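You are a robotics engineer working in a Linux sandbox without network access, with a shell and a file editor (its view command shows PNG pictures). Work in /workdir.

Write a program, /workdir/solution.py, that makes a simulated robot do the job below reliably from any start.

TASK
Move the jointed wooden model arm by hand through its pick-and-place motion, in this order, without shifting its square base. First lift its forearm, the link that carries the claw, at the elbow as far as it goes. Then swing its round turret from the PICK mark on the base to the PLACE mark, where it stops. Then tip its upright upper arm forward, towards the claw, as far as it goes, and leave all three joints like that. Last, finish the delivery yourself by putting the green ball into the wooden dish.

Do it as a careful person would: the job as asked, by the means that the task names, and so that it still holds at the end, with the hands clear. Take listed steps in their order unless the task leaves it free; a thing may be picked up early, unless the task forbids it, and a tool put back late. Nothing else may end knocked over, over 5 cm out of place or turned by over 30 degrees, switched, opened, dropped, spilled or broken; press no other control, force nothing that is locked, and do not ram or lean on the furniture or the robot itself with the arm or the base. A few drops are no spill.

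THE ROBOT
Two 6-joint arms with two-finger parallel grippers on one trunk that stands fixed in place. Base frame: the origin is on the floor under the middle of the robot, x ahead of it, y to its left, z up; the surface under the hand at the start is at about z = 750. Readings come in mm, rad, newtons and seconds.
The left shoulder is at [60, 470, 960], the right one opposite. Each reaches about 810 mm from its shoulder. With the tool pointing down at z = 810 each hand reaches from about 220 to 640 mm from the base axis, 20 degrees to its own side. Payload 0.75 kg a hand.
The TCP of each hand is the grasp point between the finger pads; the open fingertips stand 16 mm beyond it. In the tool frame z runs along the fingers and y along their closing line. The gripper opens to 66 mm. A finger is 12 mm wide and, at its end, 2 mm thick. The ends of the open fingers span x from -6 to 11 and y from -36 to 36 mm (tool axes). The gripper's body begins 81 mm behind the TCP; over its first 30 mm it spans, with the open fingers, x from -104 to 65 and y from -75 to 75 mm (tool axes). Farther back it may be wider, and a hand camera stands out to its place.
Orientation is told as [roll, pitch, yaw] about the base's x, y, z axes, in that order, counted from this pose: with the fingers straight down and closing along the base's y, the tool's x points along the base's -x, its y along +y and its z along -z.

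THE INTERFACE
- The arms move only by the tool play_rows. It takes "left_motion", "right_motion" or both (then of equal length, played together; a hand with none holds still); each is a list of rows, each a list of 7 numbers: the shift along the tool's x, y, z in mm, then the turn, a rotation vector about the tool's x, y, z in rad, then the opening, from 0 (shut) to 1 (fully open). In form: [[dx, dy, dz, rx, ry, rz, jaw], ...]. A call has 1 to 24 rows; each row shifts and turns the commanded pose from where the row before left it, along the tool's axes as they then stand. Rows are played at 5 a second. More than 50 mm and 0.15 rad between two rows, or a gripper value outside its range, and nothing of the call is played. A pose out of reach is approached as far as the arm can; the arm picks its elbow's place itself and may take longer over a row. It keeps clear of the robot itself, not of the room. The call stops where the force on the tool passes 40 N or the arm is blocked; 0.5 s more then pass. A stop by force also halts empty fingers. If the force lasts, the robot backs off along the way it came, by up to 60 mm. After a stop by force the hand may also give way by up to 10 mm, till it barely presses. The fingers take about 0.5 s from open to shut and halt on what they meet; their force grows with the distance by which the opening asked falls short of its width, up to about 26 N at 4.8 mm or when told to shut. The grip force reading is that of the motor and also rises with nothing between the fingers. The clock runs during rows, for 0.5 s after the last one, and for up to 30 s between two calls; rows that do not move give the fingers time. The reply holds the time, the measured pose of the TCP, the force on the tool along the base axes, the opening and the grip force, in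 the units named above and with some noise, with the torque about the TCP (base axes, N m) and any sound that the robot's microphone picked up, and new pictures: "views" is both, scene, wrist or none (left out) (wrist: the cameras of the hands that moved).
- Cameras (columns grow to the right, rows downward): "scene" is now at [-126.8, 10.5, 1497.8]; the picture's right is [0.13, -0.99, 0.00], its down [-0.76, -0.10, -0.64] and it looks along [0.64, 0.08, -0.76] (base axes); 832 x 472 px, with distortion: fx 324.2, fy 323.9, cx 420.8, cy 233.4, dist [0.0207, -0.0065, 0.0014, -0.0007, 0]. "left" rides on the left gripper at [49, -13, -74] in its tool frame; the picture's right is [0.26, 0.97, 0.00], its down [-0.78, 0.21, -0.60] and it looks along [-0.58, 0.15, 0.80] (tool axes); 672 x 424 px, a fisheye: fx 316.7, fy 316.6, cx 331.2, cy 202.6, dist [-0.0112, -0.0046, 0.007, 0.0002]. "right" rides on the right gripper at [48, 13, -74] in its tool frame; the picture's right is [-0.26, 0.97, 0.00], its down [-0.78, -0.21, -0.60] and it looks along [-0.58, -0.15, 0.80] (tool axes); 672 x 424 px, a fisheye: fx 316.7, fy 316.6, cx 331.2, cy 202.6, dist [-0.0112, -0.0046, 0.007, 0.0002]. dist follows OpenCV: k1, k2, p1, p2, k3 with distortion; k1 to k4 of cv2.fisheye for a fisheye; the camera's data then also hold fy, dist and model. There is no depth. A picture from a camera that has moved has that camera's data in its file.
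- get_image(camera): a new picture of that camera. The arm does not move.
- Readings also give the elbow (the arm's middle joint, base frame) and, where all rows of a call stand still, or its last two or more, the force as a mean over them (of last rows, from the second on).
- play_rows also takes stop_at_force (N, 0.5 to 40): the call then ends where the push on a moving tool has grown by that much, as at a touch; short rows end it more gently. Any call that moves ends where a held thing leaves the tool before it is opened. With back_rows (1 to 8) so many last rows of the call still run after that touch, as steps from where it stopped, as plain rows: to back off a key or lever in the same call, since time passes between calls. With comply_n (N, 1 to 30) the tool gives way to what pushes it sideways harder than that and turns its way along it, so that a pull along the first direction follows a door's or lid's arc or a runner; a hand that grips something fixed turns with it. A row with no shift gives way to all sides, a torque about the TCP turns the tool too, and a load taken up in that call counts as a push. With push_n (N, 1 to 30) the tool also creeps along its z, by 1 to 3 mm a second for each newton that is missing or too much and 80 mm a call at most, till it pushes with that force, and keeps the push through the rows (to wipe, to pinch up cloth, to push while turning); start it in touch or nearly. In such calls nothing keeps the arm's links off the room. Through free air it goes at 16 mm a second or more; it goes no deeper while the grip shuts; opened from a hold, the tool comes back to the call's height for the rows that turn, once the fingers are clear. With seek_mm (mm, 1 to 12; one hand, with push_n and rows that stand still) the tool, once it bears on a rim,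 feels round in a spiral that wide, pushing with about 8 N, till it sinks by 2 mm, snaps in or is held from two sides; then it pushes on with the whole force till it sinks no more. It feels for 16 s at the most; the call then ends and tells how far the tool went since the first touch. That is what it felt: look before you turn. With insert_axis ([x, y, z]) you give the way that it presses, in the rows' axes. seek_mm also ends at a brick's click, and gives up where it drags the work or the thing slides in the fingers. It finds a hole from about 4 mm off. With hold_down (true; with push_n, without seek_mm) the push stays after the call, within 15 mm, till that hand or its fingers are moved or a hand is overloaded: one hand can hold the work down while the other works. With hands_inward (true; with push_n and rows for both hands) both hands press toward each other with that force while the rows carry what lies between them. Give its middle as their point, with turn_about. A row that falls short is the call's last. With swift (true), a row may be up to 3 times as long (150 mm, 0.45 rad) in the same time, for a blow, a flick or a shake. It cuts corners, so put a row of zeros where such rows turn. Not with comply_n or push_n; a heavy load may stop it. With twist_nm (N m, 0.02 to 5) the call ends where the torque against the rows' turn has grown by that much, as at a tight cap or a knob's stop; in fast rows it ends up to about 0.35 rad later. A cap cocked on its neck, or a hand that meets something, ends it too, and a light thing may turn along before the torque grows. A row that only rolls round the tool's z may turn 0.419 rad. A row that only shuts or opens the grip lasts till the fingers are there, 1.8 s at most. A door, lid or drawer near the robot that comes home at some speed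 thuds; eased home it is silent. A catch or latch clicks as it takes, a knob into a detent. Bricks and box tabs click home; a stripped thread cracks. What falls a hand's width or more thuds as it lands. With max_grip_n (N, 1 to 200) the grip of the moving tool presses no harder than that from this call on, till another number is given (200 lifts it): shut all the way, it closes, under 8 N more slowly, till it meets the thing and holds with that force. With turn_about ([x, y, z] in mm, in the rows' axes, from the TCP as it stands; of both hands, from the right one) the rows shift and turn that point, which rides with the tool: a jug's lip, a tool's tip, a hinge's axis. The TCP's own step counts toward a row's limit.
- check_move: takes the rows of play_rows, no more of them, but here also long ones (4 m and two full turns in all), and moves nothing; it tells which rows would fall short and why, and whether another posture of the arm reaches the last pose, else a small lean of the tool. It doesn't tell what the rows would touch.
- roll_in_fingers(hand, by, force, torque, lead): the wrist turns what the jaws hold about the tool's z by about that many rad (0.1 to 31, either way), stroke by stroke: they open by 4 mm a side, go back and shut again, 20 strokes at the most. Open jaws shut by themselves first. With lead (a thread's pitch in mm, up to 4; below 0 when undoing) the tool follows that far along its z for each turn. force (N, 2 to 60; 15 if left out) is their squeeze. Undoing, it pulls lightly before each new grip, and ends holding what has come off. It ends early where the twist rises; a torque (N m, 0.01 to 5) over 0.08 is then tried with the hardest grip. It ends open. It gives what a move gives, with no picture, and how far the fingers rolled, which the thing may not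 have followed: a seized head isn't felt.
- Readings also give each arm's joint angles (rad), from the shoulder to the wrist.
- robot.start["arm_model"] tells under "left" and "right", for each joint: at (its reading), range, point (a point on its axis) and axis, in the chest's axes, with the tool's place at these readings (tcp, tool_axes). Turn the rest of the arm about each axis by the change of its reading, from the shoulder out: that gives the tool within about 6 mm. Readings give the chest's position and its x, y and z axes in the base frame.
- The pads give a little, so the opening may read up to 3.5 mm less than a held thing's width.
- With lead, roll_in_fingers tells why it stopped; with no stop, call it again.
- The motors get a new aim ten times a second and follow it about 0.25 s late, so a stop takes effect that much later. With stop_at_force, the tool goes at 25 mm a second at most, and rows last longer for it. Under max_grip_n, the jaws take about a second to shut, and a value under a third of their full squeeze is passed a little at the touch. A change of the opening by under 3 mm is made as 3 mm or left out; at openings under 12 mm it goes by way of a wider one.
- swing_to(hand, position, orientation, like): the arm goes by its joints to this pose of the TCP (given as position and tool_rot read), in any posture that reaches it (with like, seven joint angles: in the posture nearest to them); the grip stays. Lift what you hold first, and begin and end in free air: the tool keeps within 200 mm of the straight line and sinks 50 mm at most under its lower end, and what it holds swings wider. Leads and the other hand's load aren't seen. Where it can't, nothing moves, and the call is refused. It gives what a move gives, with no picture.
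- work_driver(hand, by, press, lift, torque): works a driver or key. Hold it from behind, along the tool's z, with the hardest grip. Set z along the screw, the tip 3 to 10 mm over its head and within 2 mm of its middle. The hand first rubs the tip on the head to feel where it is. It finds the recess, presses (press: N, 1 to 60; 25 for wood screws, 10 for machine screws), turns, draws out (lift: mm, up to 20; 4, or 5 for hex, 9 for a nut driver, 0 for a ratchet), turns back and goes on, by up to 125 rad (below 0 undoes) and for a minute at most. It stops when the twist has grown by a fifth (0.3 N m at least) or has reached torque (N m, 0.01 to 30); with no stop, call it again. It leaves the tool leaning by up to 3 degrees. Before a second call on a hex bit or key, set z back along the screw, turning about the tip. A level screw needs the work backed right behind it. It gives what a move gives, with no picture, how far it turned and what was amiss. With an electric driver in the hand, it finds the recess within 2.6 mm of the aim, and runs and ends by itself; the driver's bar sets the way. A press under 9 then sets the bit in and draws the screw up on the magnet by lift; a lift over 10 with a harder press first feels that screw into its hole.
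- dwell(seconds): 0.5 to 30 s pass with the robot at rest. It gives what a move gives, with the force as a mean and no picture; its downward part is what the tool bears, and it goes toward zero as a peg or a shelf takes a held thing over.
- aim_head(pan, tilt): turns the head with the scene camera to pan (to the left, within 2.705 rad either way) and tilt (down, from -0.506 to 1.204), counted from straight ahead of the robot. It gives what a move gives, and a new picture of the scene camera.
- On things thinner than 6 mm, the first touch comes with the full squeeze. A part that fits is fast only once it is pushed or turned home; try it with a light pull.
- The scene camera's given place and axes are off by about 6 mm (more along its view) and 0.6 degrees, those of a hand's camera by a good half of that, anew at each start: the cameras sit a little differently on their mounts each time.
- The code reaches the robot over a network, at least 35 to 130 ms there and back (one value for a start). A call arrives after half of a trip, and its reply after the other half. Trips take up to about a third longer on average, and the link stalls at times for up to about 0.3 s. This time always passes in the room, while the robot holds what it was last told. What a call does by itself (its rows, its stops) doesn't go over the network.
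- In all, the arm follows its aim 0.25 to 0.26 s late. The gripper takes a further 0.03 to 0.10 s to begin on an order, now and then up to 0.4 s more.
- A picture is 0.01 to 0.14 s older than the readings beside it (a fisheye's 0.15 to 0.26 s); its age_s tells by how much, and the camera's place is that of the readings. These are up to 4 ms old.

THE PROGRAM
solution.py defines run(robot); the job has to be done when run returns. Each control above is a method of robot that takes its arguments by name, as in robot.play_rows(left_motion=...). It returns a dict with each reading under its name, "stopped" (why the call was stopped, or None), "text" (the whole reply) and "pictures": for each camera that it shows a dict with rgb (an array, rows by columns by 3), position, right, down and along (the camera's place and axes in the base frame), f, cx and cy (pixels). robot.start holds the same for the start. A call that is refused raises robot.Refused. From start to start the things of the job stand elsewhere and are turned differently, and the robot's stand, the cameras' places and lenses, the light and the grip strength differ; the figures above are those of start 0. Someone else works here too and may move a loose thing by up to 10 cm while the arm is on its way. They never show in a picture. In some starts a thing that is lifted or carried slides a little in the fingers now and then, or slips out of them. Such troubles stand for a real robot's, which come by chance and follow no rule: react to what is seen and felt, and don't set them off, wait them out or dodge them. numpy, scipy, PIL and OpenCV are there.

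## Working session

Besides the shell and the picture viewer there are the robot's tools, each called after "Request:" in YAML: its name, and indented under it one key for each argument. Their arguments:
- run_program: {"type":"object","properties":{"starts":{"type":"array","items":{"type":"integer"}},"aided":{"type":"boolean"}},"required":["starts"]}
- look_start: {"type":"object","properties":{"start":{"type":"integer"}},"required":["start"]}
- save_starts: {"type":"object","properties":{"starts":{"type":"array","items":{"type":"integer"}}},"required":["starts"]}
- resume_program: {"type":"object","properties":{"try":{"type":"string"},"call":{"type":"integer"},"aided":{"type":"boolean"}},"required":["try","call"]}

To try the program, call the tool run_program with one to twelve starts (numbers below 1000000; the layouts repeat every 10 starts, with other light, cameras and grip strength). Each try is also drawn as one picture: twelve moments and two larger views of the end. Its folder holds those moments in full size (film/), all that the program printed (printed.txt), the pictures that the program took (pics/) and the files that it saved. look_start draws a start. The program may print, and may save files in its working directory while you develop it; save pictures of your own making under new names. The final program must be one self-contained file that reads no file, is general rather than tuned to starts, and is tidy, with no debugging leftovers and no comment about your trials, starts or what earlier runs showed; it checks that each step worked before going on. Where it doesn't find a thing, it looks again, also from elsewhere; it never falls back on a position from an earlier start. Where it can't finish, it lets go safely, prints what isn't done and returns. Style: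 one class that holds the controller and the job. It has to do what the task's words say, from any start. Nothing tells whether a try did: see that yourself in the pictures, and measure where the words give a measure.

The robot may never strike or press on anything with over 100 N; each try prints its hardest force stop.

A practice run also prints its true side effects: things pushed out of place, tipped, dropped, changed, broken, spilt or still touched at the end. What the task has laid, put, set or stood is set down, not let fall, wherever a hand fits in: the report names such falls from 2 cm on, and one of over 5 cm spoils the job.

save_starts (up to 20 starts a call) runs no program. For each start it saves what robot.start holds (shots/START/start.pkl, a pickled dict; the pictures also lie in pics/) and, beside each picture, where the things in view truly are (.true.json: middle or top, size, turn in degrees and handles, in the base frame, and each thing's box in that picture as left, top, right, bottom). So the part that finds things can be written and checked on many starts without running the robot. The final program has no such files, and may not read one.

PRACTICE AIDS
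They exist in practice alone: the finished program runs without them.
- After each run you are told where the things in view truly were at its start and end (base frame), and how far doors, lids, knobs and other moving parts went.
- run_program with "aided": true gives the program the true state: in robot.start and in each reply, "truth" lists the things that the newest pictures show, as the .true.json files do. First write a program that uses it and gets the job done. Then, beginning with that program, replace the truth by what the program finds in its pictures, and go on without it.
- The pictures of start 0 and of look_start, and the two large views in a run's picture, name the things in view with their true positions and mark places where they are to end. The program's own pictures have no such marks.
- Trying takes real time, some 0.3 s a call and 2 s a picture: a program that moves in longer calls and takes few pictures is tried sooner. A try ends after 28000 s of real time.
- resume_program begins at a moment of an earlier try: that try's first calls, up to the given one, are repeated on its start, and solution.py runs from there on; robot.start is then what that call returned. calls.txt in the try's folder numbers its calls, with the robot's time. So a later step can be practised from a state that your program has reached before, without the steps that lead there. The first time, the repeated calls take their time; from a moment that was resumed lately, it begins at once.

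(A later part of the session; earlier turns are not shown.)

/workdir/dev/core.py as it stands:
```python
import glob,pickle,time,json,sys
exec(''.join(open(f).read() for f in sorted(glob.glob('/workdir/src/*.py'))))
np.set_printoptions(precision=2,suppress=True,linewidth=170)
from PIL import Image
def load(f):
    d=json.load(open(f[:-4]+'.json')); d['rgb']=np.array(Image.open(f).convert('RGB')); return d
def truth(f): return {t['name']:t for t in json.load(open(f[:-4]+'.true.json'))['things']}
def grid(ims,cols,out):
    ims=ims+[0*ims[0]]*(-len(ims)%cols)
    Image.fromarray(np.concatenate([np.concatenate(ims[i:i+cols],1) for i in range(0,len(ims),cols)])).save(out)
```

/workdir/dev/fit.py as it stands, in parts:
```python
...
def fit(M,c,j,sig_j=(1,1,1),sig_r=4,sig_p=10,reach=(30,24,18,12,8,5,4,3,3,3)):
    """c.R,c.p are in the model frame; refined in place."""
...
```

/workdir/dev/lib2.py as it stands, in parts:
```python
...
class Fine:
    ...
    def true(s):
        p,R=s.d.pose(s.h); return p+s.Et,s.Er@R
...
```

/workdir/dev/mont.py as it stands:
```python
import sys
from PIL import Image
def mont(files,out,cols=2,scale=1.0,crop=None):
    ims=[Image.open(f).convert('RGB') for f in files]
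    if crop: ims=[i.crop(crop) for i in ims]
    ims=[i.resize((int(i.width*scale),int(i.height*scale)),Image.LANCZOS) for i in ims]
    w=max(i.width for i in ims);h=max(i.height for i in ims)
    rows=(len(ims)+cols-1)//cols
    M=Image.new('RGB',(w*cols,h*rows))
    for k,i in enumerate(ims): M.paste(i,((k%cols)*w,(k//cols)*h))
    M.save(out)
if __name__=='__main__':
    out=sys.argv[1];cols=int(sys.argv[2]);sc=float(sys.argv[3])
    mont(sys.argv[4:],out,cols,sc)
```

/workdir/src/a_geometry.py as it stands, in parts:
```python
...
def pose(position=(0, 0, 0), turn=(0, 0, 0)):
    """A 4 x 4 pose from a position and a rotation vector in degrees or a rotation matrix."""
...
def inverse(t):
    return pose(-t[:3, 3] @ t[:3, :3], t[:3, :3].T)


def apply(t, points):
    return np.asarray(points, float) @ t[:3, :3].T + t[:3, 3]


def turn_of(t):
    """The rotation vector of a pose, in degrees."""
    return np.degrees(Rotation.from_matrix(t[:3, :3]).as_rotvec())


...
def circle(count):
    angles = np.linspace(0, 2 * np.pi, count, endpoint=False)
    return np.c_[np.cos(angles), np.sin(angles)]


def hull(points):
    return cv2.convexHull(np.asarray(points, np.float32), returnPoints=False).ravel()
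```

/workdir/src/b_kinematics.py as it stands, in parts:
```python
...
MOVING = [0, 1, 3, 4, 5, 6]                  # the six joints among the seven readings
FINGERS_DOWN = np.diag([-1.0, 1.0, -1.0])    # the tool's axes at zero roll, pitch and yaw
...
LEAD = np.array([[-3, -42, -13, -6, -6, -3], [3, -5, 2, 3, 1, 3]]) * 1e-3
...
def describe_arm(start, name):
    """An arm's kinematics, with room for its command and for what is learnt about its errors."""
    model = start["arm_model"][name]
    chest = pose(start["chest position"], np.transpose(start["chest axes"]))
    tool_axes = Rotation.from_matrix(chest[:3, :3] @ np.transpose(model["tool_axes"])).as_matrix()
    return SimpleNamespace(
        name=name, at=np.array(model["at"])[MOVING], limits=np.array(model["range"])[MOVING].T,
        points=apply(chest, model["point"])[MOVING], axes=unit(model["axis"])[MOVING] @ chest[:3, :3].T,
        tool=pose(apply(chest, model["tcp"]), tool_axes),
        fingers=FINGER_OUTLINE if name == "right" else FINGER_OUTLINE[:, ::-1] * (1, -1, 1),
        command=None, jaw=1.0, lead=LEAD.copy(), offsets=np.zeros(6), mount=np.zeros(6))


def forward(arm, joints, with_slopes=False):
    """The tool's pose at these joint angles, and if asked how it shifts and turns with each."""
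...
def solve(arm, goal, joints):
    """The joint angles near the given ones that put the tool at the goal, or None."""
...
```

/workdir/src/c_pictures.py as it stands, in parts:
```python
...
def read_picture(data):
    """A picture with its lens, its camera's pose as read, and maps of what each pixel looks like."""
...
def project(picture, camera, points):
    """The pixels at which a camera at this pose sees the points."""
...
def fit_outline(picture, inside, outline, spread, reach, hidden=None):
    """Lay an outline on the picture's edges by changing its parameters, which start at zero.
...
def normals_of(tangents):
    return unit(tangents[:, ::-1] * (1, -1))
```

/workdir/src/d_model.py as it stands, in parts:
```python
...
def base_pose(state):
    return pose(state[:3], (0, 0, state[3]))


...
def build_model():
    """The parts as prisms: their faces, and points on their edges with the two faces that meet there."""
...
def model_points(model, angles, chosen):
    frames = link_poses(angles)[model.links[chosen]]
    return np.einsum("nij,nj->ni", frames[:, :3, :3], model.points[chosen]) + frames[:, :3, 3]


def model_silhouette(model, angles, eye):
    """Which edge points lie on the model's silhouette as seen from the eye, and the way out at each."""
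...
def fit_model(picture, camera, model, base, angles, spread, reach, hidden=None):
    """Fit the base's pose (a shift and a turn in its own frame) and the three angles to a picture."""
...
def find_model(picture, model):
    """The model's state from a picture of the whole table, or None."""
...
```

View /workdir/start0/pics/000_scene.png

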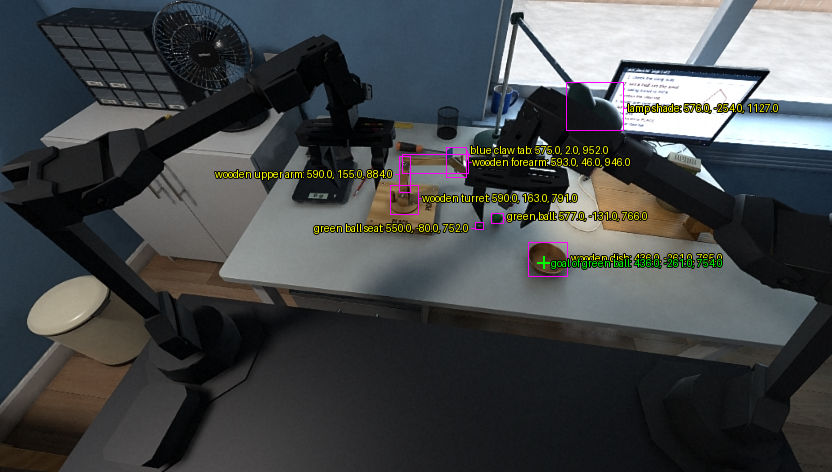

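```bash
cd /workdir && ls runs/009_start1 runs/009_start1/* runs/011_start1 && cat runs/009_start1/printed.txt | cut -c1-220
```

```text
runs/009_start1/a_left.pkl
runs/009_start1/b_left.pkl
runs/009_start1/c_left.pkl
runs/009_start1/c_scene.pkl
runs/009_start1/calls.txt
runs/009_start1/d_left.pkl
runs/009_start1/e_left.pkl
runs/009_start1/e_scene.pkl
runs/009_start1/film.png
runs/009_start1/printed.txt
runs/009_start1/solution.py

runs/009_start1:
a_left.pkl
b_left.pkl
c_left.pkl
c_scene.pkl
calls.txt
d_left.pkl
e_left.pkl
e_scene.pkl
film
film.png
pics
printed.txt
solution.py

runs/009_start1/film:
00_0s.png
01_8s.png
02_13s.png
03_13s.png
04_13s.png
05_18s.png
06_24s.png
07_29s.png
08_34s.png
09_34s.png
10_35s.png
11_37s.png

runs/009_start1/pics:
000_left.json
000_left.png
000_right.json
000_right.png
000_scene.json
000_scene.png
003_left.json
003_left.png
008_left.json
008_left.png
013_left.json
013_left.png
014_scene.json
014_scene.png
016_left.json
016_left.png
044_left.json
044_left.png
045_scene.json
045_scene.png

runs/011_start1:
calls.txt
film
film.png
pics
printed.txt
solution.py
start.pkl
v00_left.pkl
v01_left.pkl
v02_left.pkl
v03_left.pkl
v04_left.pkl
v05_left.pkl
v06_left.pkl
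v07_left.pkl
v08_left.pkl
v09_left.pkl
v10_left.pkl
v11_left.pkl
v12_left.pkl
v13_left.pkl
v14_left.pkl
v15_left.pkl
v16_left.pkl
v17_left.pkl
swing [1.02, 0.8, 1.41, -1.92, 1.14, -0.85] 0.0
['time: 3.1'] [1.018, 0.81, 1.407, -1.913, 1.143, -0.848]
calib a [-0.99, -2.05, 1.3, -6.7, 1.06, 5.14, 0.0, 0.0, -0.0] 147 272 Et [0.5 6.7 4.3]
roll [-0.  -1.  -2.3] [-0.1  0.  -0.2] [  3. -10. -12.  -4.  -1. -10.] 65.9 0.1 -0.07  [21.9, 0.0, 25.0, [590.0, 110.0, 777.0], -90.0, 0, [0.0, 0.0, -1.0]]
n [ 0.7  0.6 -2.1] [-0.1  0.   0.2] [ -3. -10. -11.  -9.  -4.  -5.] 65.9 0.1 -0.13  [21.9, 0.0, 25.0, [590.0, 110.0, 777.0], -90.0, 0, [0.0, 0.0, -1.0]]
calib b [-0.67, -2.12, 1.45, 0.19, 0.84, 4.82, 0.0, 0.0, -0.0] 152 229 Et [-0.5  1.1  2.2]
in [ 0.6  0.4 -0.5] [-0.   0.1  0.2] [ -3.  -8. -10. -11.  -3.  -0.] 65.9 0.1 0.03  [21.9, 0.0, 25.0, [590.0, 110.0, 777.0], -90.0, 0, [0.0, 0.0, -1.0]]
in [ 0.4  0.3 -2.1] [-0.  -0.1  0.1] [ -3. -10. -11.   1.  -5.  -7.] 65.9 0.1 0.02  [21.9, 0.0, 25.0, [590.0, 110.0, 777.0], -90.0, 0, [0.0, 0.0, -1.0]]
in [ 0.5  0.4 -4.6] [0.1 0.3 0. ] [ -2. -53.   2.  -4.  -1.  -4.] 65.9 0.0 0.02  [21.9, 0.0, 25.0, [590.0, 110.0, 777.0], -90.0, 0, [0.0, 0.0, -1.0]]
grip [ 0.5  0.4 -4.6] [0.1 0.3 0. ] [ -2. -53.   2.  -4.  -1.  -4.] 13.3 28.5 0.14  [20.0, 0.0, 25.0, [590.0, 110.0, 777.0], -90.0, 0, [0.0, 0.0, -1.0]]
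a23.0 [0.5 0.6 1.3] [ 1.6 -0.2  0.1] [ 5. -4. -0.  3.  5. 28.] 12.9 28.9 0.37  [20.3, 0.1, 25.0, [590.0, 110.0, 777.0], -90.0, 0, [0.0, 0.0, -1.0]]
a24.5 [0.4 0.3 1. ] [ 1.6 -0.4 -0. ] [  5. -47.  -1.   7.  -5.  24.] 12.9 28.8 0.51  [21.7, 0.2, 25.0, [590.0, 110.0, 777.0], -90.0, 0, [0.0, 0.0, -1.0]]
a26.0 [0.6 0.1 0.8] [ 1.7 -0.2 -0. ] [  5. -47.   2.   3.  -3.  29.] 12.9 29.5 0.48  [23.2, 0.2, 25.0, [590.0, 110.0, 777.0], -90.0, 0, [0.0, 0.0, -1.0]]
a27.5 [ 0.2 -0.   0.8] [ 1.5 -0.2  0. ] [  4. -46.   1.   1.  -3.  27.] 12.9 28.5 0.48  [24.8, 0.2, 25.0, [590.0, 110.0, 777.0], -90.0, 0, [0.0, 0.0, -1.0]]
a29.0 [-0.   0.2  0.6] [ 1.5 -0.1 -0.1] [  4. -43.  -4.   2.  -1.  25.] 12.9 29.0 0.45  [26.3, 0.3, 25.0, [590.0, 110.0, 777.0], -90.0, 0, [0.0, 0.0, -1.0]]
a30.5 [ 0.6 -0.1  0.2] [1.7 0.1 0.2] [  4. -46.  -8.  -7.  -0.  39.] 13.3 29.1 0.54  [27.5, 0.2, 25.0, [590.0, 110.0, 777.0], -90.0, 0, [0.0, 0.0, -1.0]]
a32.0 [0.5 0.  0.2] [ 1.5 -0.1  0.2] [  3. -50.   7.  -9.  -4.  31.] 12.9 29.1 0.33  [29.3, 0.1, 24.9, [590.0, 110.0, 777.0], -90.0, 0, [0.0, 0.0, -1.0]]
a33.5 [ 0.6 -0.3  0. ] [ 1.5 -0.1  0.2] [  3. -51.   8.  -9.  -5.  31.] 12.9 28.5 0.34  [30.8, 0.1, 24.9, [590.0, 110.0, 777.0], -90.0, 0, [0.0, 0.0, -1.0]]
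a35.0 [ 0.6 -0.2 -0.1] [ 1.6 -0.2  0.3] [  3. -52.   9.  -8.  -7.  32.] 12.9 29.5 0.47  [32.3, 0.0, 24.9, [590.0, 110.0, 777.0], -90.0, 0, [0.0, 0.0, -1.0]]
a36.5 [ 0.4 -0.3 -0. ] [ 1.4 -0.3  0.1] [  3. -50.   4.  -3.  -6.  25.] 12.9 29.4 0.35  [33.9, 0.1, 24.9, [590.0, 110.0, 777.0], -90.0, 0, [0.0, 0.0, -1.0]]
a38.0 [ 0.3 -0.4 -0.1] [ 1.4 -0.2 -0.1] [  3. -48.   2.   3.  -3.  25.] 12.9 29.1 0.47  [35.4, 0.4, 24.9, [590.0, 110.0, 777.0], -90.0, 0, [0.0, 0.0, -1.0]]
a39.5 [-0.4 -0.4 -0.3] [ 1.3 -0.  -0.3] [  3. -44.  -5.   5.   1.  19.] 12.9 29.4 0.33  [37.1, 0.8, 24.9, [590.0, 110.0, 777.0], -90.0, 0, [0.0, 0.0, -1.0]]
a41.0 [ 0.1 -0.2 -0. ] [1.1 0.1 0.1] [  3. -47. -11.  -6.   7.  25.] 12.9 28.9 0.39  [38.8, 0.5, 25.0, [590.0, 110.0, 777.0], -90.0, 0, [0.0, 0.0, -1.0]]
a42.5 [-0.2 -0.4 -0.3] [ 1.3 -0.3 -0.1] [ -4. -48.  -1.   1.   5.  18.] 12.9 28.7 0.28  [40.1, 0.7, 25.0, [590.0, 110.0, 777.0], -90.0, 0, [0.0, 0.0, -1.0]]
a44.0 [ 0.2 -0.6 -0.5] [ 1.3 -0.2 -0.1] [ -3. -49.   2.   5.  -3.  19.] 12.9 29.3 0.46  [41.5, 0.7, 25.0, [590.0, 110.0, 777.0], -90.0, 0, [0.0, 0.0, -1.0]]
a45.5 [-0.3 -0.4 -0.6] [ 1.2  0.1 -0.3] [ -3. -44.  -5.   3.   3.  17.] 12.9 29.1 0.38  [43.2, 0.8, 25.0, [590.0, 110.0, 777.0], -90.0, 0, [0.0, 0.0, -1.0]]
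a47.0 [-0.1 -0.5 -0.7] [ 1.   0.  -0.2] [ -3. -46. -16.   2.   9.  17.] 12.9 29.3 0.46  [44.8, 0.7, 25.0, [590.0, 110.0, 777.0], -90.0, 0, [0.0, 0.0, -1.0]]
a48.5 [-0.1 -0.4 -0.5] [ 1.1 -0.1 -0.1] [ -3. -48.  -0.   3.   6.  18.] 12.9 28.9 0.29  [46.4, 0.6, 25.0, [590.0, 110.0, 777.0], -90.0, 0, [0.0, 0.0, -1.0]]
a50.0 [-0.  -0.4 -0.5] [ 1.  -0.1 -0.2] [ -3. -47.  -2.   5.  -1.  14.] 12.9 29.0 0.3  [48.0, 0.8, 25.0, [590.0, 110.0, 777.0], -90.0, 0, [0.0, 0.0, -1.0]]
a51.5 [-0.1 -0.9 -0.9] [ 1.2 -0.  -0.2] [ -4. -48.   0.   3.   1.  19.] 12.9 29.3 0.32  [49.3, 0.9, 25.0, [590.0, 110.0, 777.0], -90.0, 0, [0.0, 0.0, -1.0]]
a53.0 [-0.4 -0.5 -0.7] [ 1.9 -0.  -0.2] [ -4. -46.  -3.   4.   8.  30.] 12.9 29.1 0.53  [50.0, 0.9, 25.0, [590.0, 110.0, 777.0], -90.0, 0, [0.0, 0.0, -1.0]]
a54.5 [-0.3 -0.1 -0.4] [ 2.8 -0.1 -0. ] [ -4. -46. -16.   2.   6.  47.] 13.3 29.4 0.84  [50.0, 0.9, 25.0, [590.0, 110.0, 777.0], -90.0, 0, [0.0, 0.0, -1.0]]
a56.0 [-0.2  0.  -0.2] [ 3.  -0.  -0.1] [ -4. -45. -16.   1.  -2.  52.] 13.7 29.4 0.88  [50.0, 0.9, 25.0, [590.0, 110.0, 777.0], -90.0, 0, [0.0, 0.0, -1.0]]
open [-0.2  0.  -0.2] [ 3.  -0.  -0.1] [ -4. -45. -16.   1.  -2.  52.] 65.5 0.2 0.04  [50.0, 0.9, 24.6, [590.0, 110.0, 777.0], -90.0, 0, [0.0, 0.0, -1.0]]
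out [ 0.4  0.5 -1. ] [-0.4  0.2  0.1] [  4. -47.  -0.  -3.   8. -10.] 65.5 0.1 0.03  [50.0, 0.9, 24.6, [590.0, 110.0, 777.0], -90.0, 0, [0.0, 0.0, -1.0]]
```

```bash
cd /workdir && python3 dev/mont.py view/m.png 2 1.0 runs/009_start1/pics/008_left.png runs/009_start1/pics/016_left.png runs/009_start1/pics/044_left.png runs/009_start1/film/10_35s.png; python3 - <<'E'
import json
print(json.dumps(json.load(open('/workdir/shots/1/pics/000_scene.true.json')))[:4500])
E
```

```text
{"time_s": 0.0, "things": [{"name": "wooden forearm", "centre": [593.0, -4.0, 946.0], "handles": [[590.0, 29.0, 948.0]], "moves": "turns", "axis": [-1.0, 0.0, 0.0], "pivot": [590.0, 100.0, 939.0], "now": 21.9, "shut_open": [0.0, 50.0], "box": [398, 169, 462, 182]}, {"name": "wooden turret", "centre": [590.0, 113.0, 791.0], "handles": [[590.0, 144.0, 806.0]], "moves": "turns", "axis": [0.0, 0.0, -1.0], "pivot": [590.0, 110.0, 777.0], "now": 0.0, "shut_open": [0.0, 90.0], "box": [386, 201, 414, 229]}, {"name": "wooden upper arm", "centre": [590.0, 105.0, 884.0], "handles": [[590.0, 104.0, 895.0]], "moves": "turns", "axis": [-1.0, 0.0, 0.0], "pivot": [590.0, 110.0, 830.0], "now": 25.0, "shut_open": [0.0, 25.0], "box": [395, 173, 404, 206]}, {"name": "green ball", "centre": [545.0, -239.0, 766.0], "size": [33.0, 33.0, 33.0], "yaw": 172.0, "tilt": 0, "foot_top_z": [750.0, 783.0], "box": [501, 229, 511, 239]}, {"name": "wooden dish", "top": [340.0, -179.0, 754.0], "size": [56.0, 56.0], "yaw": -176.0}, {"name": "upper wing nut", "centre": [573.0, 100.0, 939.0], "handles": [[570.0, 100.0, 939.0]], "moves": "turns", "axis": [1.0, 0.0, 0.0], "pivot": [577.0, 100.0, 939.0], "now": -0.0, "shut_open": [0.0, -180.0]}, {"name": "blue claw tab", "centre": [575.0, -47.0, 952.0], "handles": [[595.0, -17.0, 981.0]],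 "moves": "turns", "axis": [0.0, 0.68, -0.73], "pivot": [570.0, -50.0, 949.0], "now": -6.0, "shut_open": [-6.0, 16.0], "box": [438, 163, 452, 178]}, {"name": "wooden dish", "centre": [340.0, -179.0, 765.0], "size": [104.0, 104.0, 29.0], "yaw": -176.0, "tilt": 0, "foot_top_z": [750.0, 779.0], "box": [476, 270, 515, 304]}, {"name": "lower wing nut", "centre": [567.0, 110.0, 830.0], "handles": [[563.0, 110.0, 830.0]], "moves": "turns", "axis": [1.0, 0.0, 0.0], "pivot": [570.0, 110.0, 830.0], "now": 0.0, "shut_open": [0.0, -180.0]}, {"name": "lamp shade", "centre": [576.0, -304.0, 1127.0], "handles": [[567.0, -283.0, 1155.0]], "moves": "turns", "axis": [-0.93, -0.37, 0.0], "pivot": [561.0, -267.0, 1177.0], "now": -0.0, "shut_open": [0.0, -35.0], "box": [547, 100, 597, 152]}, {"name": "wooden arm", "centre": [590.0, 110.0, 762.0], "size": [200.0, 200.0, 24.0], "yaw": -90.0, "tilt": 0, "foot_top_z": [750.0, 774.0], "box": [365, 197, 430, 247]}, {"name": "green ball seat", "centre": [550.0, -130.0, 752.0], "size": [23.0, 23.0, 4.0], "yaw": -90.0, "tilt": 0, "foot_top_z": [750.0, 754.0], "box": [468, 231, 475, 237]}]}
```

View /workdir/view/m.png

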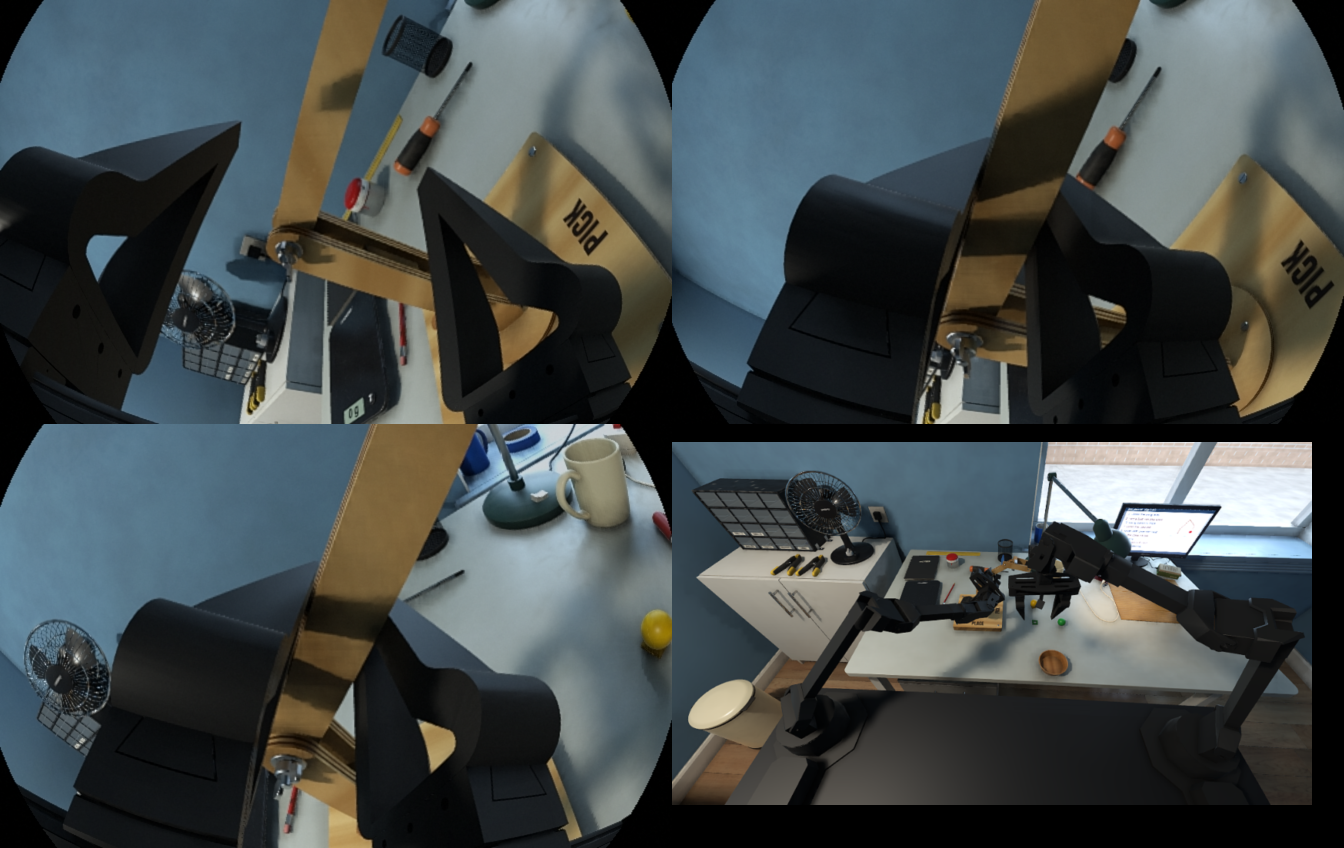

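```bash
cd /workdir && cat > src/e_calibration.py <<'E'

# ------------------------------------------------------------------------------- hand and eye
# The joints read some degrees wrong and the hand cameras sit a little off their given places.

def camera_pose(arm, picture, offsets, mount):
    """Where a hand camera truly was when it took the picture."""
    return forward(arm, picture.joints + offsets) @ pose(mount[:3]) @ picture.on_tool @ pose(turn=mount[3:])


def fit_fingers(arm, picture):
    """Fit the camera's shift on its mount to the outline of the open fingers."""
    sides = np.diff(arm.fingers, axis=1)
    points = (arm.fingers[:, :-1] + np.linspace(0.12, 0.88, 10)[:, None, None, None] * sides).reshape(-1, 3)
    ahead = points + 0.01 * np.tile(sides.reshape(-1, 3), (10, 1))

    def outline(x):
        tangents = project(picture, picture.on_tool, ahead - x) - project(picture, picture.on_tool, points - x)
        return lambda y: project(picture, picture.on_tool, points - y), normals_of(tangents)

    return fit_outline(picture, picture.dark, outline, (4, 4, 4), 30)


def hidden_pixels(arm, picture):
    """Where the open fingers and the rim of the lens hide the room."""
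    mask = np.ones(picture.dark.shape, np.float32)
    cv2.circle(mask, picture.centre.astype(int).tolist(), 335, 0, -1)
    for finger in arm.fingers:
        root = np.array([(30, 45, -50), (25, 75, -50), (-40, 75, -60), (-40, 38, -60)]) * (1, np.sign(finger[0, 1]), 1)
        pixels = project(picture, picture.on_tool, np.r_[finger, root] - arm.mount[:3])
        cv2.fillConvexPoly(mask, pixels[hull(pixels)].astype(np.int32), 1)
    return cv2.dilate(mask, np.ones((11, 11), np.uint8))


def describe_view(picture, camera, fit, stage):
    """What a fit of the model tells about the hand and the model, with the weight that it deserves."""
    scatter = np.diag(np.repeat([0.4, 0.1, 0.3], 3) ** 2)
    covariance = np.linalg.inv(fit.information + 1e-4 * np.eye(9)) + scatter
    return SimpleNamespace(
        joints=picture.joints, on_tool=picture.on_tool, stage=stage, camera=inverse(fit.base) @ camera,
        angles=fit.angles, weights=np.linalg.cholesky(np.linalg.inv(covariance)).T)


def adjust(arm, views, stages):
    """Set the arm's joint offsets, its camera mount and the model's states to explain all views best.

    A stage is a time in which the model stands still. It has the change expected since the stage
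    before and how uncertain that is.
    """
    expected = np.concatenate([np.zeros(6), arm.mount_guess] + [stage.change for stage in stages])
    spread = np.concatenate([np.full(6, np.radians(2)), arm.mount_spread] + [stage.spread for stage in stages])

    def unpack(z):
        x = expected + z * spread
        return x[:6], x[6:12], np.cumsum(x[12:].reshape(-1, 7), axis=0)

    def residuals(z):
        offsets, mount, states = unpack(z)
        errors = [z]
        for view in views:
            state = states[view.stage]
            miss = view.camera @ inverse(camera_pose(arm, view, offsets, mount)) @ base_pose(state)
            errors.append(view.weights @ np.r_[miss[:3, 3], turn_of(miss), state[4:] - view.angles])
        return np.concatenate(errors)

    changes = np.diff([np.zeros(7)] + [stage.state for stage in stages], axis=0)
    known = (np.r_[arm.offsets, arm.mount, changes.ravel()] - expected) / spread
    best = least_squares(residuals, known, loss="soft_l1", f_scale=2, ftol=1e-4, max_nfev=25)
    arm.offsets, arm.mount, states = unpack(best.x)
    for stage, state in zip(stages, states):
        stage.state = state
E
python3 - <<'E'
import re
s=open('/workdir/src/b_kinematics.py').read()
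s=s.replace("""command=None, jaw=1.0, lead=LEAD.copy(), offsets=np.zeros(6), mount=np.zeros(6))""","""command=None, jaw=1.0, lead=LEAD.copy(), offsets=np.zeros(6), mount=np.zeros(6),
        mount_guess=np.zeros(6), mount_spread=np.repeat([3.5, 0.4], 3))""")
open('/workdir/src/b_kinematics.py','w').write(s)
s=open('/workdir/src/a_geometry.py').read()
s=s.replace("return np.degrees(Rotation.from_matrix(t[:3, :3]).as_rotvec())","return np.degrees(Rotation.from_matrix(t[:3, :3]).as_rotvec())")
open('/workdir/src/a_geometry.py','w').write(s)
E
cat > dev/h1.py <<'E'
exec(open('/workdir/dev/core.py').read())
model=build_model()
def prep(arm,d):
    T=pose(d[arm.name+'_position'],Rotation.from_euler('xyz',d[arm.name+'_tool_rot']).as_matrix()@FINGERS_DOWN)
    p=read_picture(d['pictures'][arm.name]); p.joints=solve(arm,T,np.array(d[arm.name+'_joint angles'])[MOVING]); p.on_tool=inverse(T)@p.pose
    return p
def draw(p,cam,base,angles,mask=None):
    im=np.clip(p.rgb*1.3,0,255).astype(np.uint8)
    if mask is not None: im[mask>0.5,2]=120
    eye=inverse(base)@cam; ch,_,_=model_silhouette(model,angles,eye[:3,3])
    for u in project(p,eye,model_points(model,angles,ch)): cv2.circle(im,(int(round(u[0])),int(round(u[1]))),1,(255,0,0),-1)
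    return im
if __name__=='__main__':
  for run in sorted(glob.glob('runs/011_*')):
    st=pickle.load(open(run+'/start.pkl','rb')); arm=describe_arm(st,'left'); print(run)
    p=prep(arm,st); f=fit_fingers(arm,p); print('fingers',f.x,f.share)
    arm.mount_guess[:3]=f.x; arm.mount[:3]=f.x; arm.mount_spread[:3]=0.7
    s0=find_model(read_picture(st['pictures']['scene']),model)
    stages=[SimpleNamespace(state=s0,change=s0,spread=np.array([15,15,3,2,3,3,4]))]; views=[]; ims=[]
    for fn in sorted(glob.glob(run+'/v*_left.pkl')):
        d=pickle.load(open(fn,'rb')); p=prep(arm,d); cam=camera_pose(arm,p,arm.offsets,arm.mount); hid=hidden_pixels(arm,p); s=stages[-1].state
        t=time.time()
        if not views: fits=[fit_model(p,cam,model,cam@pose(turn=(a,b,0))@inverse(cam)@base_pose(s),s[4:],(15,15,15,3,3,3,2,2,3),18,hid) for a in(-5,0,5) for b in(-5,0,5)]
        else: fits=[fit_model(p,cam,model,base_pose(s),s[4:],(8,8,8,2,2,2,2,2,2),r,hid) for r in(8,18,30)]
        b=max(fits,key=lambda f:f.count); t1=time.time()-t
        e=inverse(base_pose(s))@b.base
        if b.share>0.5: views.append(describe_view(p,cam,b,0)); adjust(arm,views,stages)
        print(fn[-12:-9],[(f.count) for f in fits],round(b.share,2),'innov',apply(e,(0,0,200))-(0,0,200),turn_of(e),b.angles,'state',stages[0].state,round(t1,1),round(time.time()-t-t1,1))
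        ims.append(draw(p,cam,b.base,b.angles,hid))
    print(np.degrees(arm.offsets),arm.mount,d['B'])
    grid([cv2.resize(i,None,fx=.7,fy=.7,interpolation=cv2.INTER_AREA) for i in ims[:18]],4,'view/h1_%s.png'%run.split('start')[1])
E
python3 dev/h1.py
```

```text
runs/011_start1
fingers [ 1.05 -1.47 -3.7 ] 0.9333333333333333
v00 [4, 84, 72, 86, 193, 192, 85, 193, 11] 0.88 innov [8.47 5.4  1.64] [ 1.2   2.02 -1.74] [-0.04  5.22 21.8 ] state [586.83 112.8  749.75 -89.86  -0.04   5.32  21.83] 0.4 0.1
v01 [174, 174, 173] 0.84 innov [0.78 0.85 1.39] [0.16 0.28 0.29] [ 0.54  4.96 22.01] state [589.75 111.09 748.09 -90.19   0.05   5.28  21.85] 0.1 0.0
v02 [190, 189, 188] 0.93 innov [-2.15  0.    1.54] [ 0.27 -0.09 -0.17] [-0.18  5.66 22.16] state [589.55 112.33 747.71 -90.38   0.06   5.41  21.93] 0.1 0.0
v03 [148, 149, 148] 0.93 innov [-0.09 -0.14  0.41] [ 0.03  0.14 -0.04] [-0.35  5.3  22.07] state [589.49 112.06 747.84 -90.27   0.13   5.4   22.01] 0.1 0.1
v04 [195, 194, 195] 0.85 innov [ 0.83  0.1  -0.07] [0.   0.14 0.03] [ 0.32  5.05 21.85] state [589.52 111.86 748.07 -90.23   0.12   5.31  21.94] 0.1 0.0
v05 [155, 155, 155] 0.73 innov [ 0.42 -1.06 -0.99] [-0.14  0.16  0.21] [-0.75  4.7  21.13] state [589.23 111.3  748.19 -90.     0.01   5.22  21.82] 0.1 0.1
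v06 [165, 167, 167] 0.79 innov [-0.18  0.07  0.32] [-0.05 -0.01  0.03] [-0.63  5.19 21.58] state [589.23 111.38 748.27 -90.01  -0.05   5.25  21.82] 0.1 0.1
v07 [189, 190, 189] 0.83 innov [-0.14 -0.03  0.34] [-0.03 -0.13  0.1 ] [-0.93  5.3  21.39] state [589.48 111.24 748.69 -90.03  -0.1    5.3   21.8 ] 0.1 0.1
v08 [148, 148, 149] 0.78 innov [ 0.48 -0.22  0.76] [0.07 0.03 0.23] [-0.52  5.13 21.56] state [589.9  110.8  748.49 -90.02  -0.08   5.31  21.8 ] 0.1 0.1
v09 [55, 56, 54] 0.8 innov [-3.65 -0.45  3.02] [-0.27 -0.23 -0.12] [ 0.37  5.03 21.8 ] state [590.6  110.49 748.46 -90.06   0.18   5.32  21.89] 0.1 0.1
v10 [146, 145, 146] 0.78 innov [-0.7  -0.27 -0.07] [ 0.22 -0.23  0.28] [ 0.58  4.67 22.7 ] state [590.5  110.34 748.4  -90.02   0.12   5.27  21.86] 0.1 0.1
v11 [127, 129, 128] 0.93 innov [-0.05  0.04 -0.15] [ 0.02 -0.13  0.19] [ 1.48  5.09 21.38] state [590.54 110.13 748.31 -89.99   0.34   5.22  21.9 ] 0.1 0.1
v12 [162, 163, 163] 0.96 innov [0.51 0.56 0.41] [-0.09  0.07  0.15] [ 0.18  5.48 21.9 ] state [590.75 109.96 748.42 -89.98   0.39   5.23  21.92] 0.1 0.1
v13 [139, 139, 137] 0.92 innov [ 0.35  0.21 -0.2 ] [-0.11  0.05 -0.  ] [ 0.2   5.1  22.02] state [590.7  109.97 748.66 -89.98   0.38   5.24  21.92] 0.1 0.1
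v14 [176, 176, 176] 0.91 innov [-0.12 -0.01 -0.2 ] [-0.06 -0.05  0.13] [-0.32  5.38 21.79] state [590.61 109.99 748.74 -89.97   0.13   5.25  21.83] 0.1 0.1
v15 [159, 158, 159] 0.86 innov [-1.23 -0.27 -0.72] [ 0.24 -0.36  0.01] [ 0.78  4.91 21.79] state [590.41 110.1  748.81 -89.96   0.2    5.25  21.83] 0.1 0.1
v16 [106, 105, 105] 0.85 innov [ 4.18  7.54 -0.98] [-0.94  0.21 -0.01] [-0.13  5.59 21.99] state [590.34 110.1  748.9  -89.96   0.06   5.25  21.73] 0.1 0.1
v17 [101, 101, 102] 0.8 innov [ 1.41  1.72 -0.01] [-0.02  0.27  0.42] [-0.66  5.03 21.87] state [590.36 110.03 748.85 -89.94   0.04   5.27  21.74] 0.1 0.2
[-0.44  0.25 -0.49  1.07  0.42  1.11] [ 3.88 -1.27 -4.06 -0.17  0.08 -0.22] [590. 110. 750.]
runs/011_start14
fingers [ 0.17 -0.67 -3.57] 1.0
v00 [21, 64, 38, 208, 208, 83, 52, 208, 44] 0.98 innov [ -7.88 -13.29  10.52] [ 2.77 -0.83  2.86] [ 1.18  4.57 22.28] state [527.52 171.15 748.77 -88.65   1.12   4.72  22.27] 0.4 0.1
v01 [188, 186, 188] 0.92 innov [0.16 0.31 1.66] [ 0.24 -0.45 -0.19] [ 0.51  5.19 22.1 ] state [533.23 169.05 748.3  -89.5    0.64   5.14  22.15] 0.1 0.0
v02 [168, 169, 168] 0.97 innov [-1.01  0.34  1.86] [ 0.16 -0.04  0.04] [ 0.74  5.33 22.13] state [533.31 169.35 747.4  -89.56   0.7    5.17  22.12] 0.1 0.1
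v03 [151, 151, 146] 0.92 innov [-1.38  1.25  0.71] [-0.1   0.01 -0.  ] [ 0.3   5.16 21.88] state [533.14 168.83 746.94 -89.27   0.63   5.25  22.11] 0.1 0.1
v04 [212, 210, 210] 0.95 innov [ 0.62 -0.71  0.5 ] [ 0.21  0.18 -0.11] [ 0.9   4.88 22.05] state [533.23 168.95 747.21 -89.36   0.58   5.21  22.08] 0.1 0.0
v05 [172, 173, 173] 0.82 innov [ 0.29 -0.51 -0.68] [-0.27 -0.04  0.08] [-0.11  4.91 21.53] state [533.34 168.27 748.16 -89.21   0.51   5.17  22.  ] 0.1 0.1
v06 [166, 166, 169] 0.91 innov [ 0.1  -0.44  0.2 ] [-0.12 -0.03  0.04] [-0.1   4.84 21.49] state [533.59 167.99 748.5  -89.2    0.42   5.15  21.95] 0.1 0.1
v07 [206, 204, 204] 0.93 innov [0.19 1.02 1.09] [-0.36 -0.13  0.07] [-0.58  5.24 21.41] state [534.27 167.67 749.73 -89.26   0.41   5.28  21.97] 0.1 0.1
v08 [158, 160, 160] 0.89 innov [ 0.57 -0.01  0.54] [-0.09 -0.02  0.24] [ 0.1   5.03 21.67] state [534.72 167.28 749.98 -89.26   0.4    5.3   21.96] 0.1 0.1
v09 [42, 42, 42] 0.68 innov [-0.55  2.1  -0.93] [-0.26 -0.17 -0.12] [ 0.37  5.15 21.96] state [534.5  167.76 750.69 -89.31   0.46   5.3   21.96] 0.1 0.1
v10 [138, 140, 130] 0.81 innov [ 0.78 -0.11  0.52] [0.09 0.25 0.06] [ 1.2   4.34 22.34] state [534.53 167.72 750.76 -89.31   0.42   5.28  21.96] 0.1 0.1
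v11 [118, 120, 118] 0.79 innov [-0.48  0.26 -0.5 ] [ 0.02 -0.24  0.25] [ 0.64  5.31 21.97] state [534.65 167.47 750.67 -89.28   0.4    5.24  21.93] 0.1 0.1
v12 [144, 143, 142] 0.84 innov [0.09 0.27 0.37] [0.08 0.04 0.07] [ 0.13  6.06 21.93] state [534.96 167.29 750.43 -89.28   0.4    5.25  21.93] 0.1 0.1
v13 [151, 150, 152] 0.92 innov [-0.3   0.79  0.  ] [-0.17 -0.09 -0.03] [-0.63  4.18 22.57] state [535.12 167.21 750.41 -89.28   0.32   5.24  21.9 ] 0.1 0.1
v14 [209, 208, 206] 0.87 innov [-0.18  0.73  0.96] [-0.    0.03  0.14] [-0.45  4.32 22.03] state [535.2  167.19 750.41 -89.29   0.14   5.27  21.85] 0.1 0.1
v15 [172, 172, 172] 0.86 innov [ 0.25 -0.36 -0.01] [0.09 0.05 0.01] [ 0.53  4.54 22.42] state [535.22 167.17 750.44 -89.29   0.09   5.24  21.85] 0.1 0.1
v16 [101, 95, 100] 0.81 innov [ 0.42 -0.47 -0.72] [ 0.26 -0.58 -0.71] [-0.09  5.44 21.65] state [535.19 167.1  750.46 -89.27   0.07   5.24  21.82] 0.1 0.1
v17 [99, 99, 95] 0.8 innov [ 0.96  0.77 -0.35] [ 0.1   0.11 -0.06] [ 0.34  5.58 22.33] state [535.17 167.04 750.46 -89.26   0.12   5.31  21.9 ] 0.1 0.1
[-0.89  0.3  -0.69  0.3   3.87 -2.79] [ 2.04 -0.08 -3.31 -0.06  0.23 -0.05] [540. 160. 750.]
runs/011_start2
fingers [3.04 0.71 3.08] 0.7666666666666667
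v00 [13, 46, 77, 85, 186, 185, 80, 185, 186] 0.83 innov [10.41  7.62  2.65] [ 1.03  1.56 -1.63] [ 0.3   5.11 21.97] state [586.09 208.8  749.65 -90.16   0.25   5.19  21.97] 0.4 0.0
v01 [142, 142, 143] 0.72 innov [0.59 0.7  1.18] [0.07 0.22 0.13] [ 0.66  4.93 21.96] state [588.8  207.23 748.78 -90.38   0.23   5.15  21.86] 0.1 0.0
v02 [179, 179, 178] 0.86 innov [-1.9  -0.18  0.79] [ 0.16 -0.02 -0.01] [ 0.57  5.33 22.13] state [588.19 208.46 748.51 -90.59   0.35   5.18  21.92] 0.1 0.0
v03 [146, 143, 144] 0.92 innov [-0.71  0.31  0.36] [ 0.1  -0.    0.04] [-0.24  5.08 21.79] state [588.   208.55 748.02 -90.47   0.25   5.21  21.89] 0.1 0.0
v04 [181, 181, 181] 0.78 innov [ 0.76 -0.07 -0.37] [-0.04  0.11  0.1 ] [ 0.45  4.97 21.75] state [587.7  208.24 747.84 -90.28   0.34   5.13  21.86] 0.1 0.1
v05 [144, 143, 144] 0.66 innov [ 0.07 -0.9  -0.58] [0.03 0.05 0.09] [-0.22  4.99 21.35] state [587.53 207.98 747.4  -90.13   0.29   5.11  21.79] 0.1 0.1
v06 [139, 138, 137] 0.7 innov [-0.09  0.01  0.02] [ 0.02 -0.12 -0.1 ] [-0.14  5.22 21.65] state [587.64 207.96 747.65 -90.15   0.23   5.1   21.76] 0.1 0.1
v07 [179, 180, 180] 0.77 innov [-0.3  -0.21  0.14] [ 0.04 -0.08 -0.05] [-0.32  5.34 21.75] state [587.64 207.98 747.58 -90.16   0.21   5.14  21.78] 0.1 0.1
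v08 [114, 120, 119] 0.66 innov [-1.34 -0.39 -1.88] [ 0.17 -0.63  0.15] [-0.08  5.47 20.96] state [587.59 208.14 747.88 -90.18   0.01   5.13  21.59] 0.1 0.1
v09 [60, 61, 63] 0.85 innov [-3.68 -0.89  1.67] [-0.13 -0.16  0.22] [ 0.64  5.02 21.59] state [587.3  208.42 748.47 -90.2    0.28   5.15  21.7 ] 0.1 0.1
v10 [153, 152, 152] 0.83 innov [ 0.09 -0.53 -0.45] [ 0.39 -0.18  0.28] [ 0.87  4.35 22.36] state [587.5  207.85 747.87 -90.12   0.28   5.01  21.66] 0.1 0.1
v11 [107, 107, 109] 0.81 innov [0.62 0.79 0.23] [-0.06  0.1   0.26] [ 0.13  4.74 21.71] state [587.9  207.54 747.85 -90.09   0.25   4.99  21.63] 0.1 0.1
v12 [142, 141, 141] 0.86 innov [-0.08  0.08 -0.59] [-0.05 -0.1   0.17] [ 0.34  4.25 21.63] state [587.79 207.45 748.09 -90.07   0.25   4.93  21.6 ] 0.1 0.1
v13 [136, 147, 136] 0.91 innov [ 1.43 -0.94 -0.59] [0.16 0.12 0.12] [ 1.94  5.5  21.59] state [587.42 207.46 748.26 -90.03   0.31   4.89  21.6 ] 0.1 0.1
v14 [179, 181, 177] 0.89 innov [ 0.48  0.13 -0.92] [-0.   -0.06  0.1 ] [ 1.58  4.9  21.69] state [587.41 207.42 748.25 -90.03   0.6    4.83  21.69] 0.1 0.1
v15 [168, 170, 170] 0.89 innov [ 0.05 -0.68 -0.94] [ 0.28 -0.13  0.04] [ 0.48  4.25 21.9 ] state [587.35 207.4  748.11 -90.02   0.57   4.83  21.7 ] 0.1 0.1
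v16 [95, 94, 89] 0.74 innov [ 5.25  8.57 -0.92] [-1.28  0.49  0.55] [ 0.13  5.35 21.68] state [587.35 207.36 748.16 -90.02   0.38   4.83  21.55] 0.1 0.1
v17 [102, 102, 99] 0.81 innov [ 1.31  2.48 -0.16] [-0.29  0.24  0.8 ] [-0.61  4.79 21.9 ] state [587.33 207.35 748.09 -90.01   0.37   4.86  21.58] 0.1 0.1
[-0.34  0.    0.06  1.38  0.42  0.97] [ 4.76  0.78  2.64  0.12  0.07 -0.11] [590. 210. 750.]
runs/011_start6
fingers [-3.12 -1.65 -1.4 ] 0.7333333333333333
v00 [22, 42, 136, 86, 166, 166, 86, 90, 91] 0.74 innov [  5.01 -16.11  11.97] [ 3.36 -0.44 -0.92] [ 0.34  5.24 21.94] state [487.56 212.51 748.2  -90.23   0.37   5.25  21.86] 0.4 0.0
v01 [158, 158, 158] 0.72 innov [-0.26  0.49  0.47] [-0.02  0.22  0.1 ] [ 1.07  5.11 22.35] state [487.7  212.7  747.53 -90.25   0.53   5.28  22.08] 0.1 0.0
v02 [171, 171, 172] 0.87 innov [-0.8  -0.02  1.99] [ 0.08 -0.06 -0.21] [ 0.7   5.57 22.23] state [488.18 212.34 747.31 -90.24   0.63   5.34  22.11] 0.1 0.0
v03 [130, 131, 131] 0.92 innov [ 0.53 -0.05  0.59] [-0.01 -0.05 -0.01] [ 0.07  5.13 21.81] state [488.14 211.97 747.21 -90.19   0.54   5.25  22.  ] 0.1 0.0
v04 [175, 175, 175] 0.75 innov [ 0.62  0.07 -0.21] [ 0.03  0.13 -0.03] [ 0.57  5.04 22.01] state [488.19 211.86 747.19 -90.19   0.49   5.19  21.98] 0.1 0.0
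v05 [143, 142, 141] 0.66 innov [-0.44 -1.22 -1.56] [-0.42  0.2   0.21] [-0.26  4.92 21.29] state [487.7  211.13 746.5  -89.79   0.39   5.17  21.85] 0.1 0.1
v06 [151, 151, 151] 0.79 innov [-0.44 -0.01  0.02] [-0.27 -0.05 -0.11] [-0.2   4.93 21.45] state [487.81 211.27 747.23 -89.79   0.27   5.2   21.81] 0.1 0.1
v07 [154, 155, 155] 0.73 innov [-0.14  1.19  0.57] [-0.35 -0.05  0.13] [-0.43  5.18 21.38] state [487.83 211.45 748.48 -89.83   0.27   5.28  21.82] 0.1 0.1
v08 [102, 102, 102] 0.74 innov [-1.36 -1.05 -0.75] [ 0.14 -0.59  0.84] [-0.11  5.34 21.99] state [488.36 211.16 748.67 -89.84   0.29   5.23  21.8 ] 0.1 0.1
v09 [49, 49, 49] 0.82 innov [1.25 1.76 0.53] [-0.64 -0.36  0.87] [ 0.04  4.79 21.8 ] state [488.85 211.03 749.07 -89.88   0.28   5.22  21.77] 0.1 0.1
v10 [153, 152, 153] 0.82 innov [ 0.12  0.41 -0.24] [-0.05  0.02  0.22] [ 0.56  4.52 22.29] state [488.83 210.96 749.46 -89.86   0.14   5.16  21.71] 0.1 0.1
v11 [130, 130, 131] 0.86 innov [-0.03  0.5  -0.72] [-0.09 -0.25  0.41] [ 1.55  4.58 21.63] state [488.98 210.56 749.72 -89.81   0.31   5.08  21.72] 0.1 0.1
v12 [168, 166, 165] 0.92 innov [1.14 0.57 0.52] [-0.12  0.37  0.17] [ 0.35  4.51 21.72] state [488.99 210.51 750.02 -89.8    0.41   5.1   21.75] 0.1 0.1
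v13 [120, 120, 120] 0.85 innov [ 1.36 -0.22 -0.05] [-0.06  0.18  0.13] [ 0.62  5.06 21.78] state [488.77 210.52 750.31 -89.78   0.42   5.1   21.76] 0.1 0.1
v14 [201, 200, 201] 0.88 innov [0.37 0.14 0.1 ] [0.02 0.13 0.25] [ 2.25  5.36 21.81] state [488.73 210.5  750.34 -89.77   0.76   5.1   21.88] 0.1 0.1
v15 [172, 172, 171] 0.86 innov [-1.04 -0.61 -0.68] [ 0.25 -0.37  0.03] [ 1.34  4.68 22.14] state [488.67 210.48 750.3  -89.76   0.83   5.09  21.9 ] 0.1 0.1
v16 [100, 110, 101] 0.77 innov [ 1.72  1.27 -1.06] [ 0.23 -0.46 -0.56] [ 0.64  4.76 21.35] state [488.68 210.41 750.29 -89.75   0.67   5.04  21.74] 0.1 0.1
v17 [97, 101, 98] 0.9 innov [ 1.19  0.44 -0.19] [0.45 0.11 0.99] [-0.41  4.98 21.72] state [488.71 210.26 750.27 -89.73   0.59   5.07  21.72] 0.1 0.1
[-0.91 -0.05 -0.51  2.58  1.79 -2.3 ] [-1.5  -0.47 -1.29 -0.39  0.11 -0.23] [490. 210. 750.]<string>:23: RuntimeWarning: invalid value encountered in divide
```

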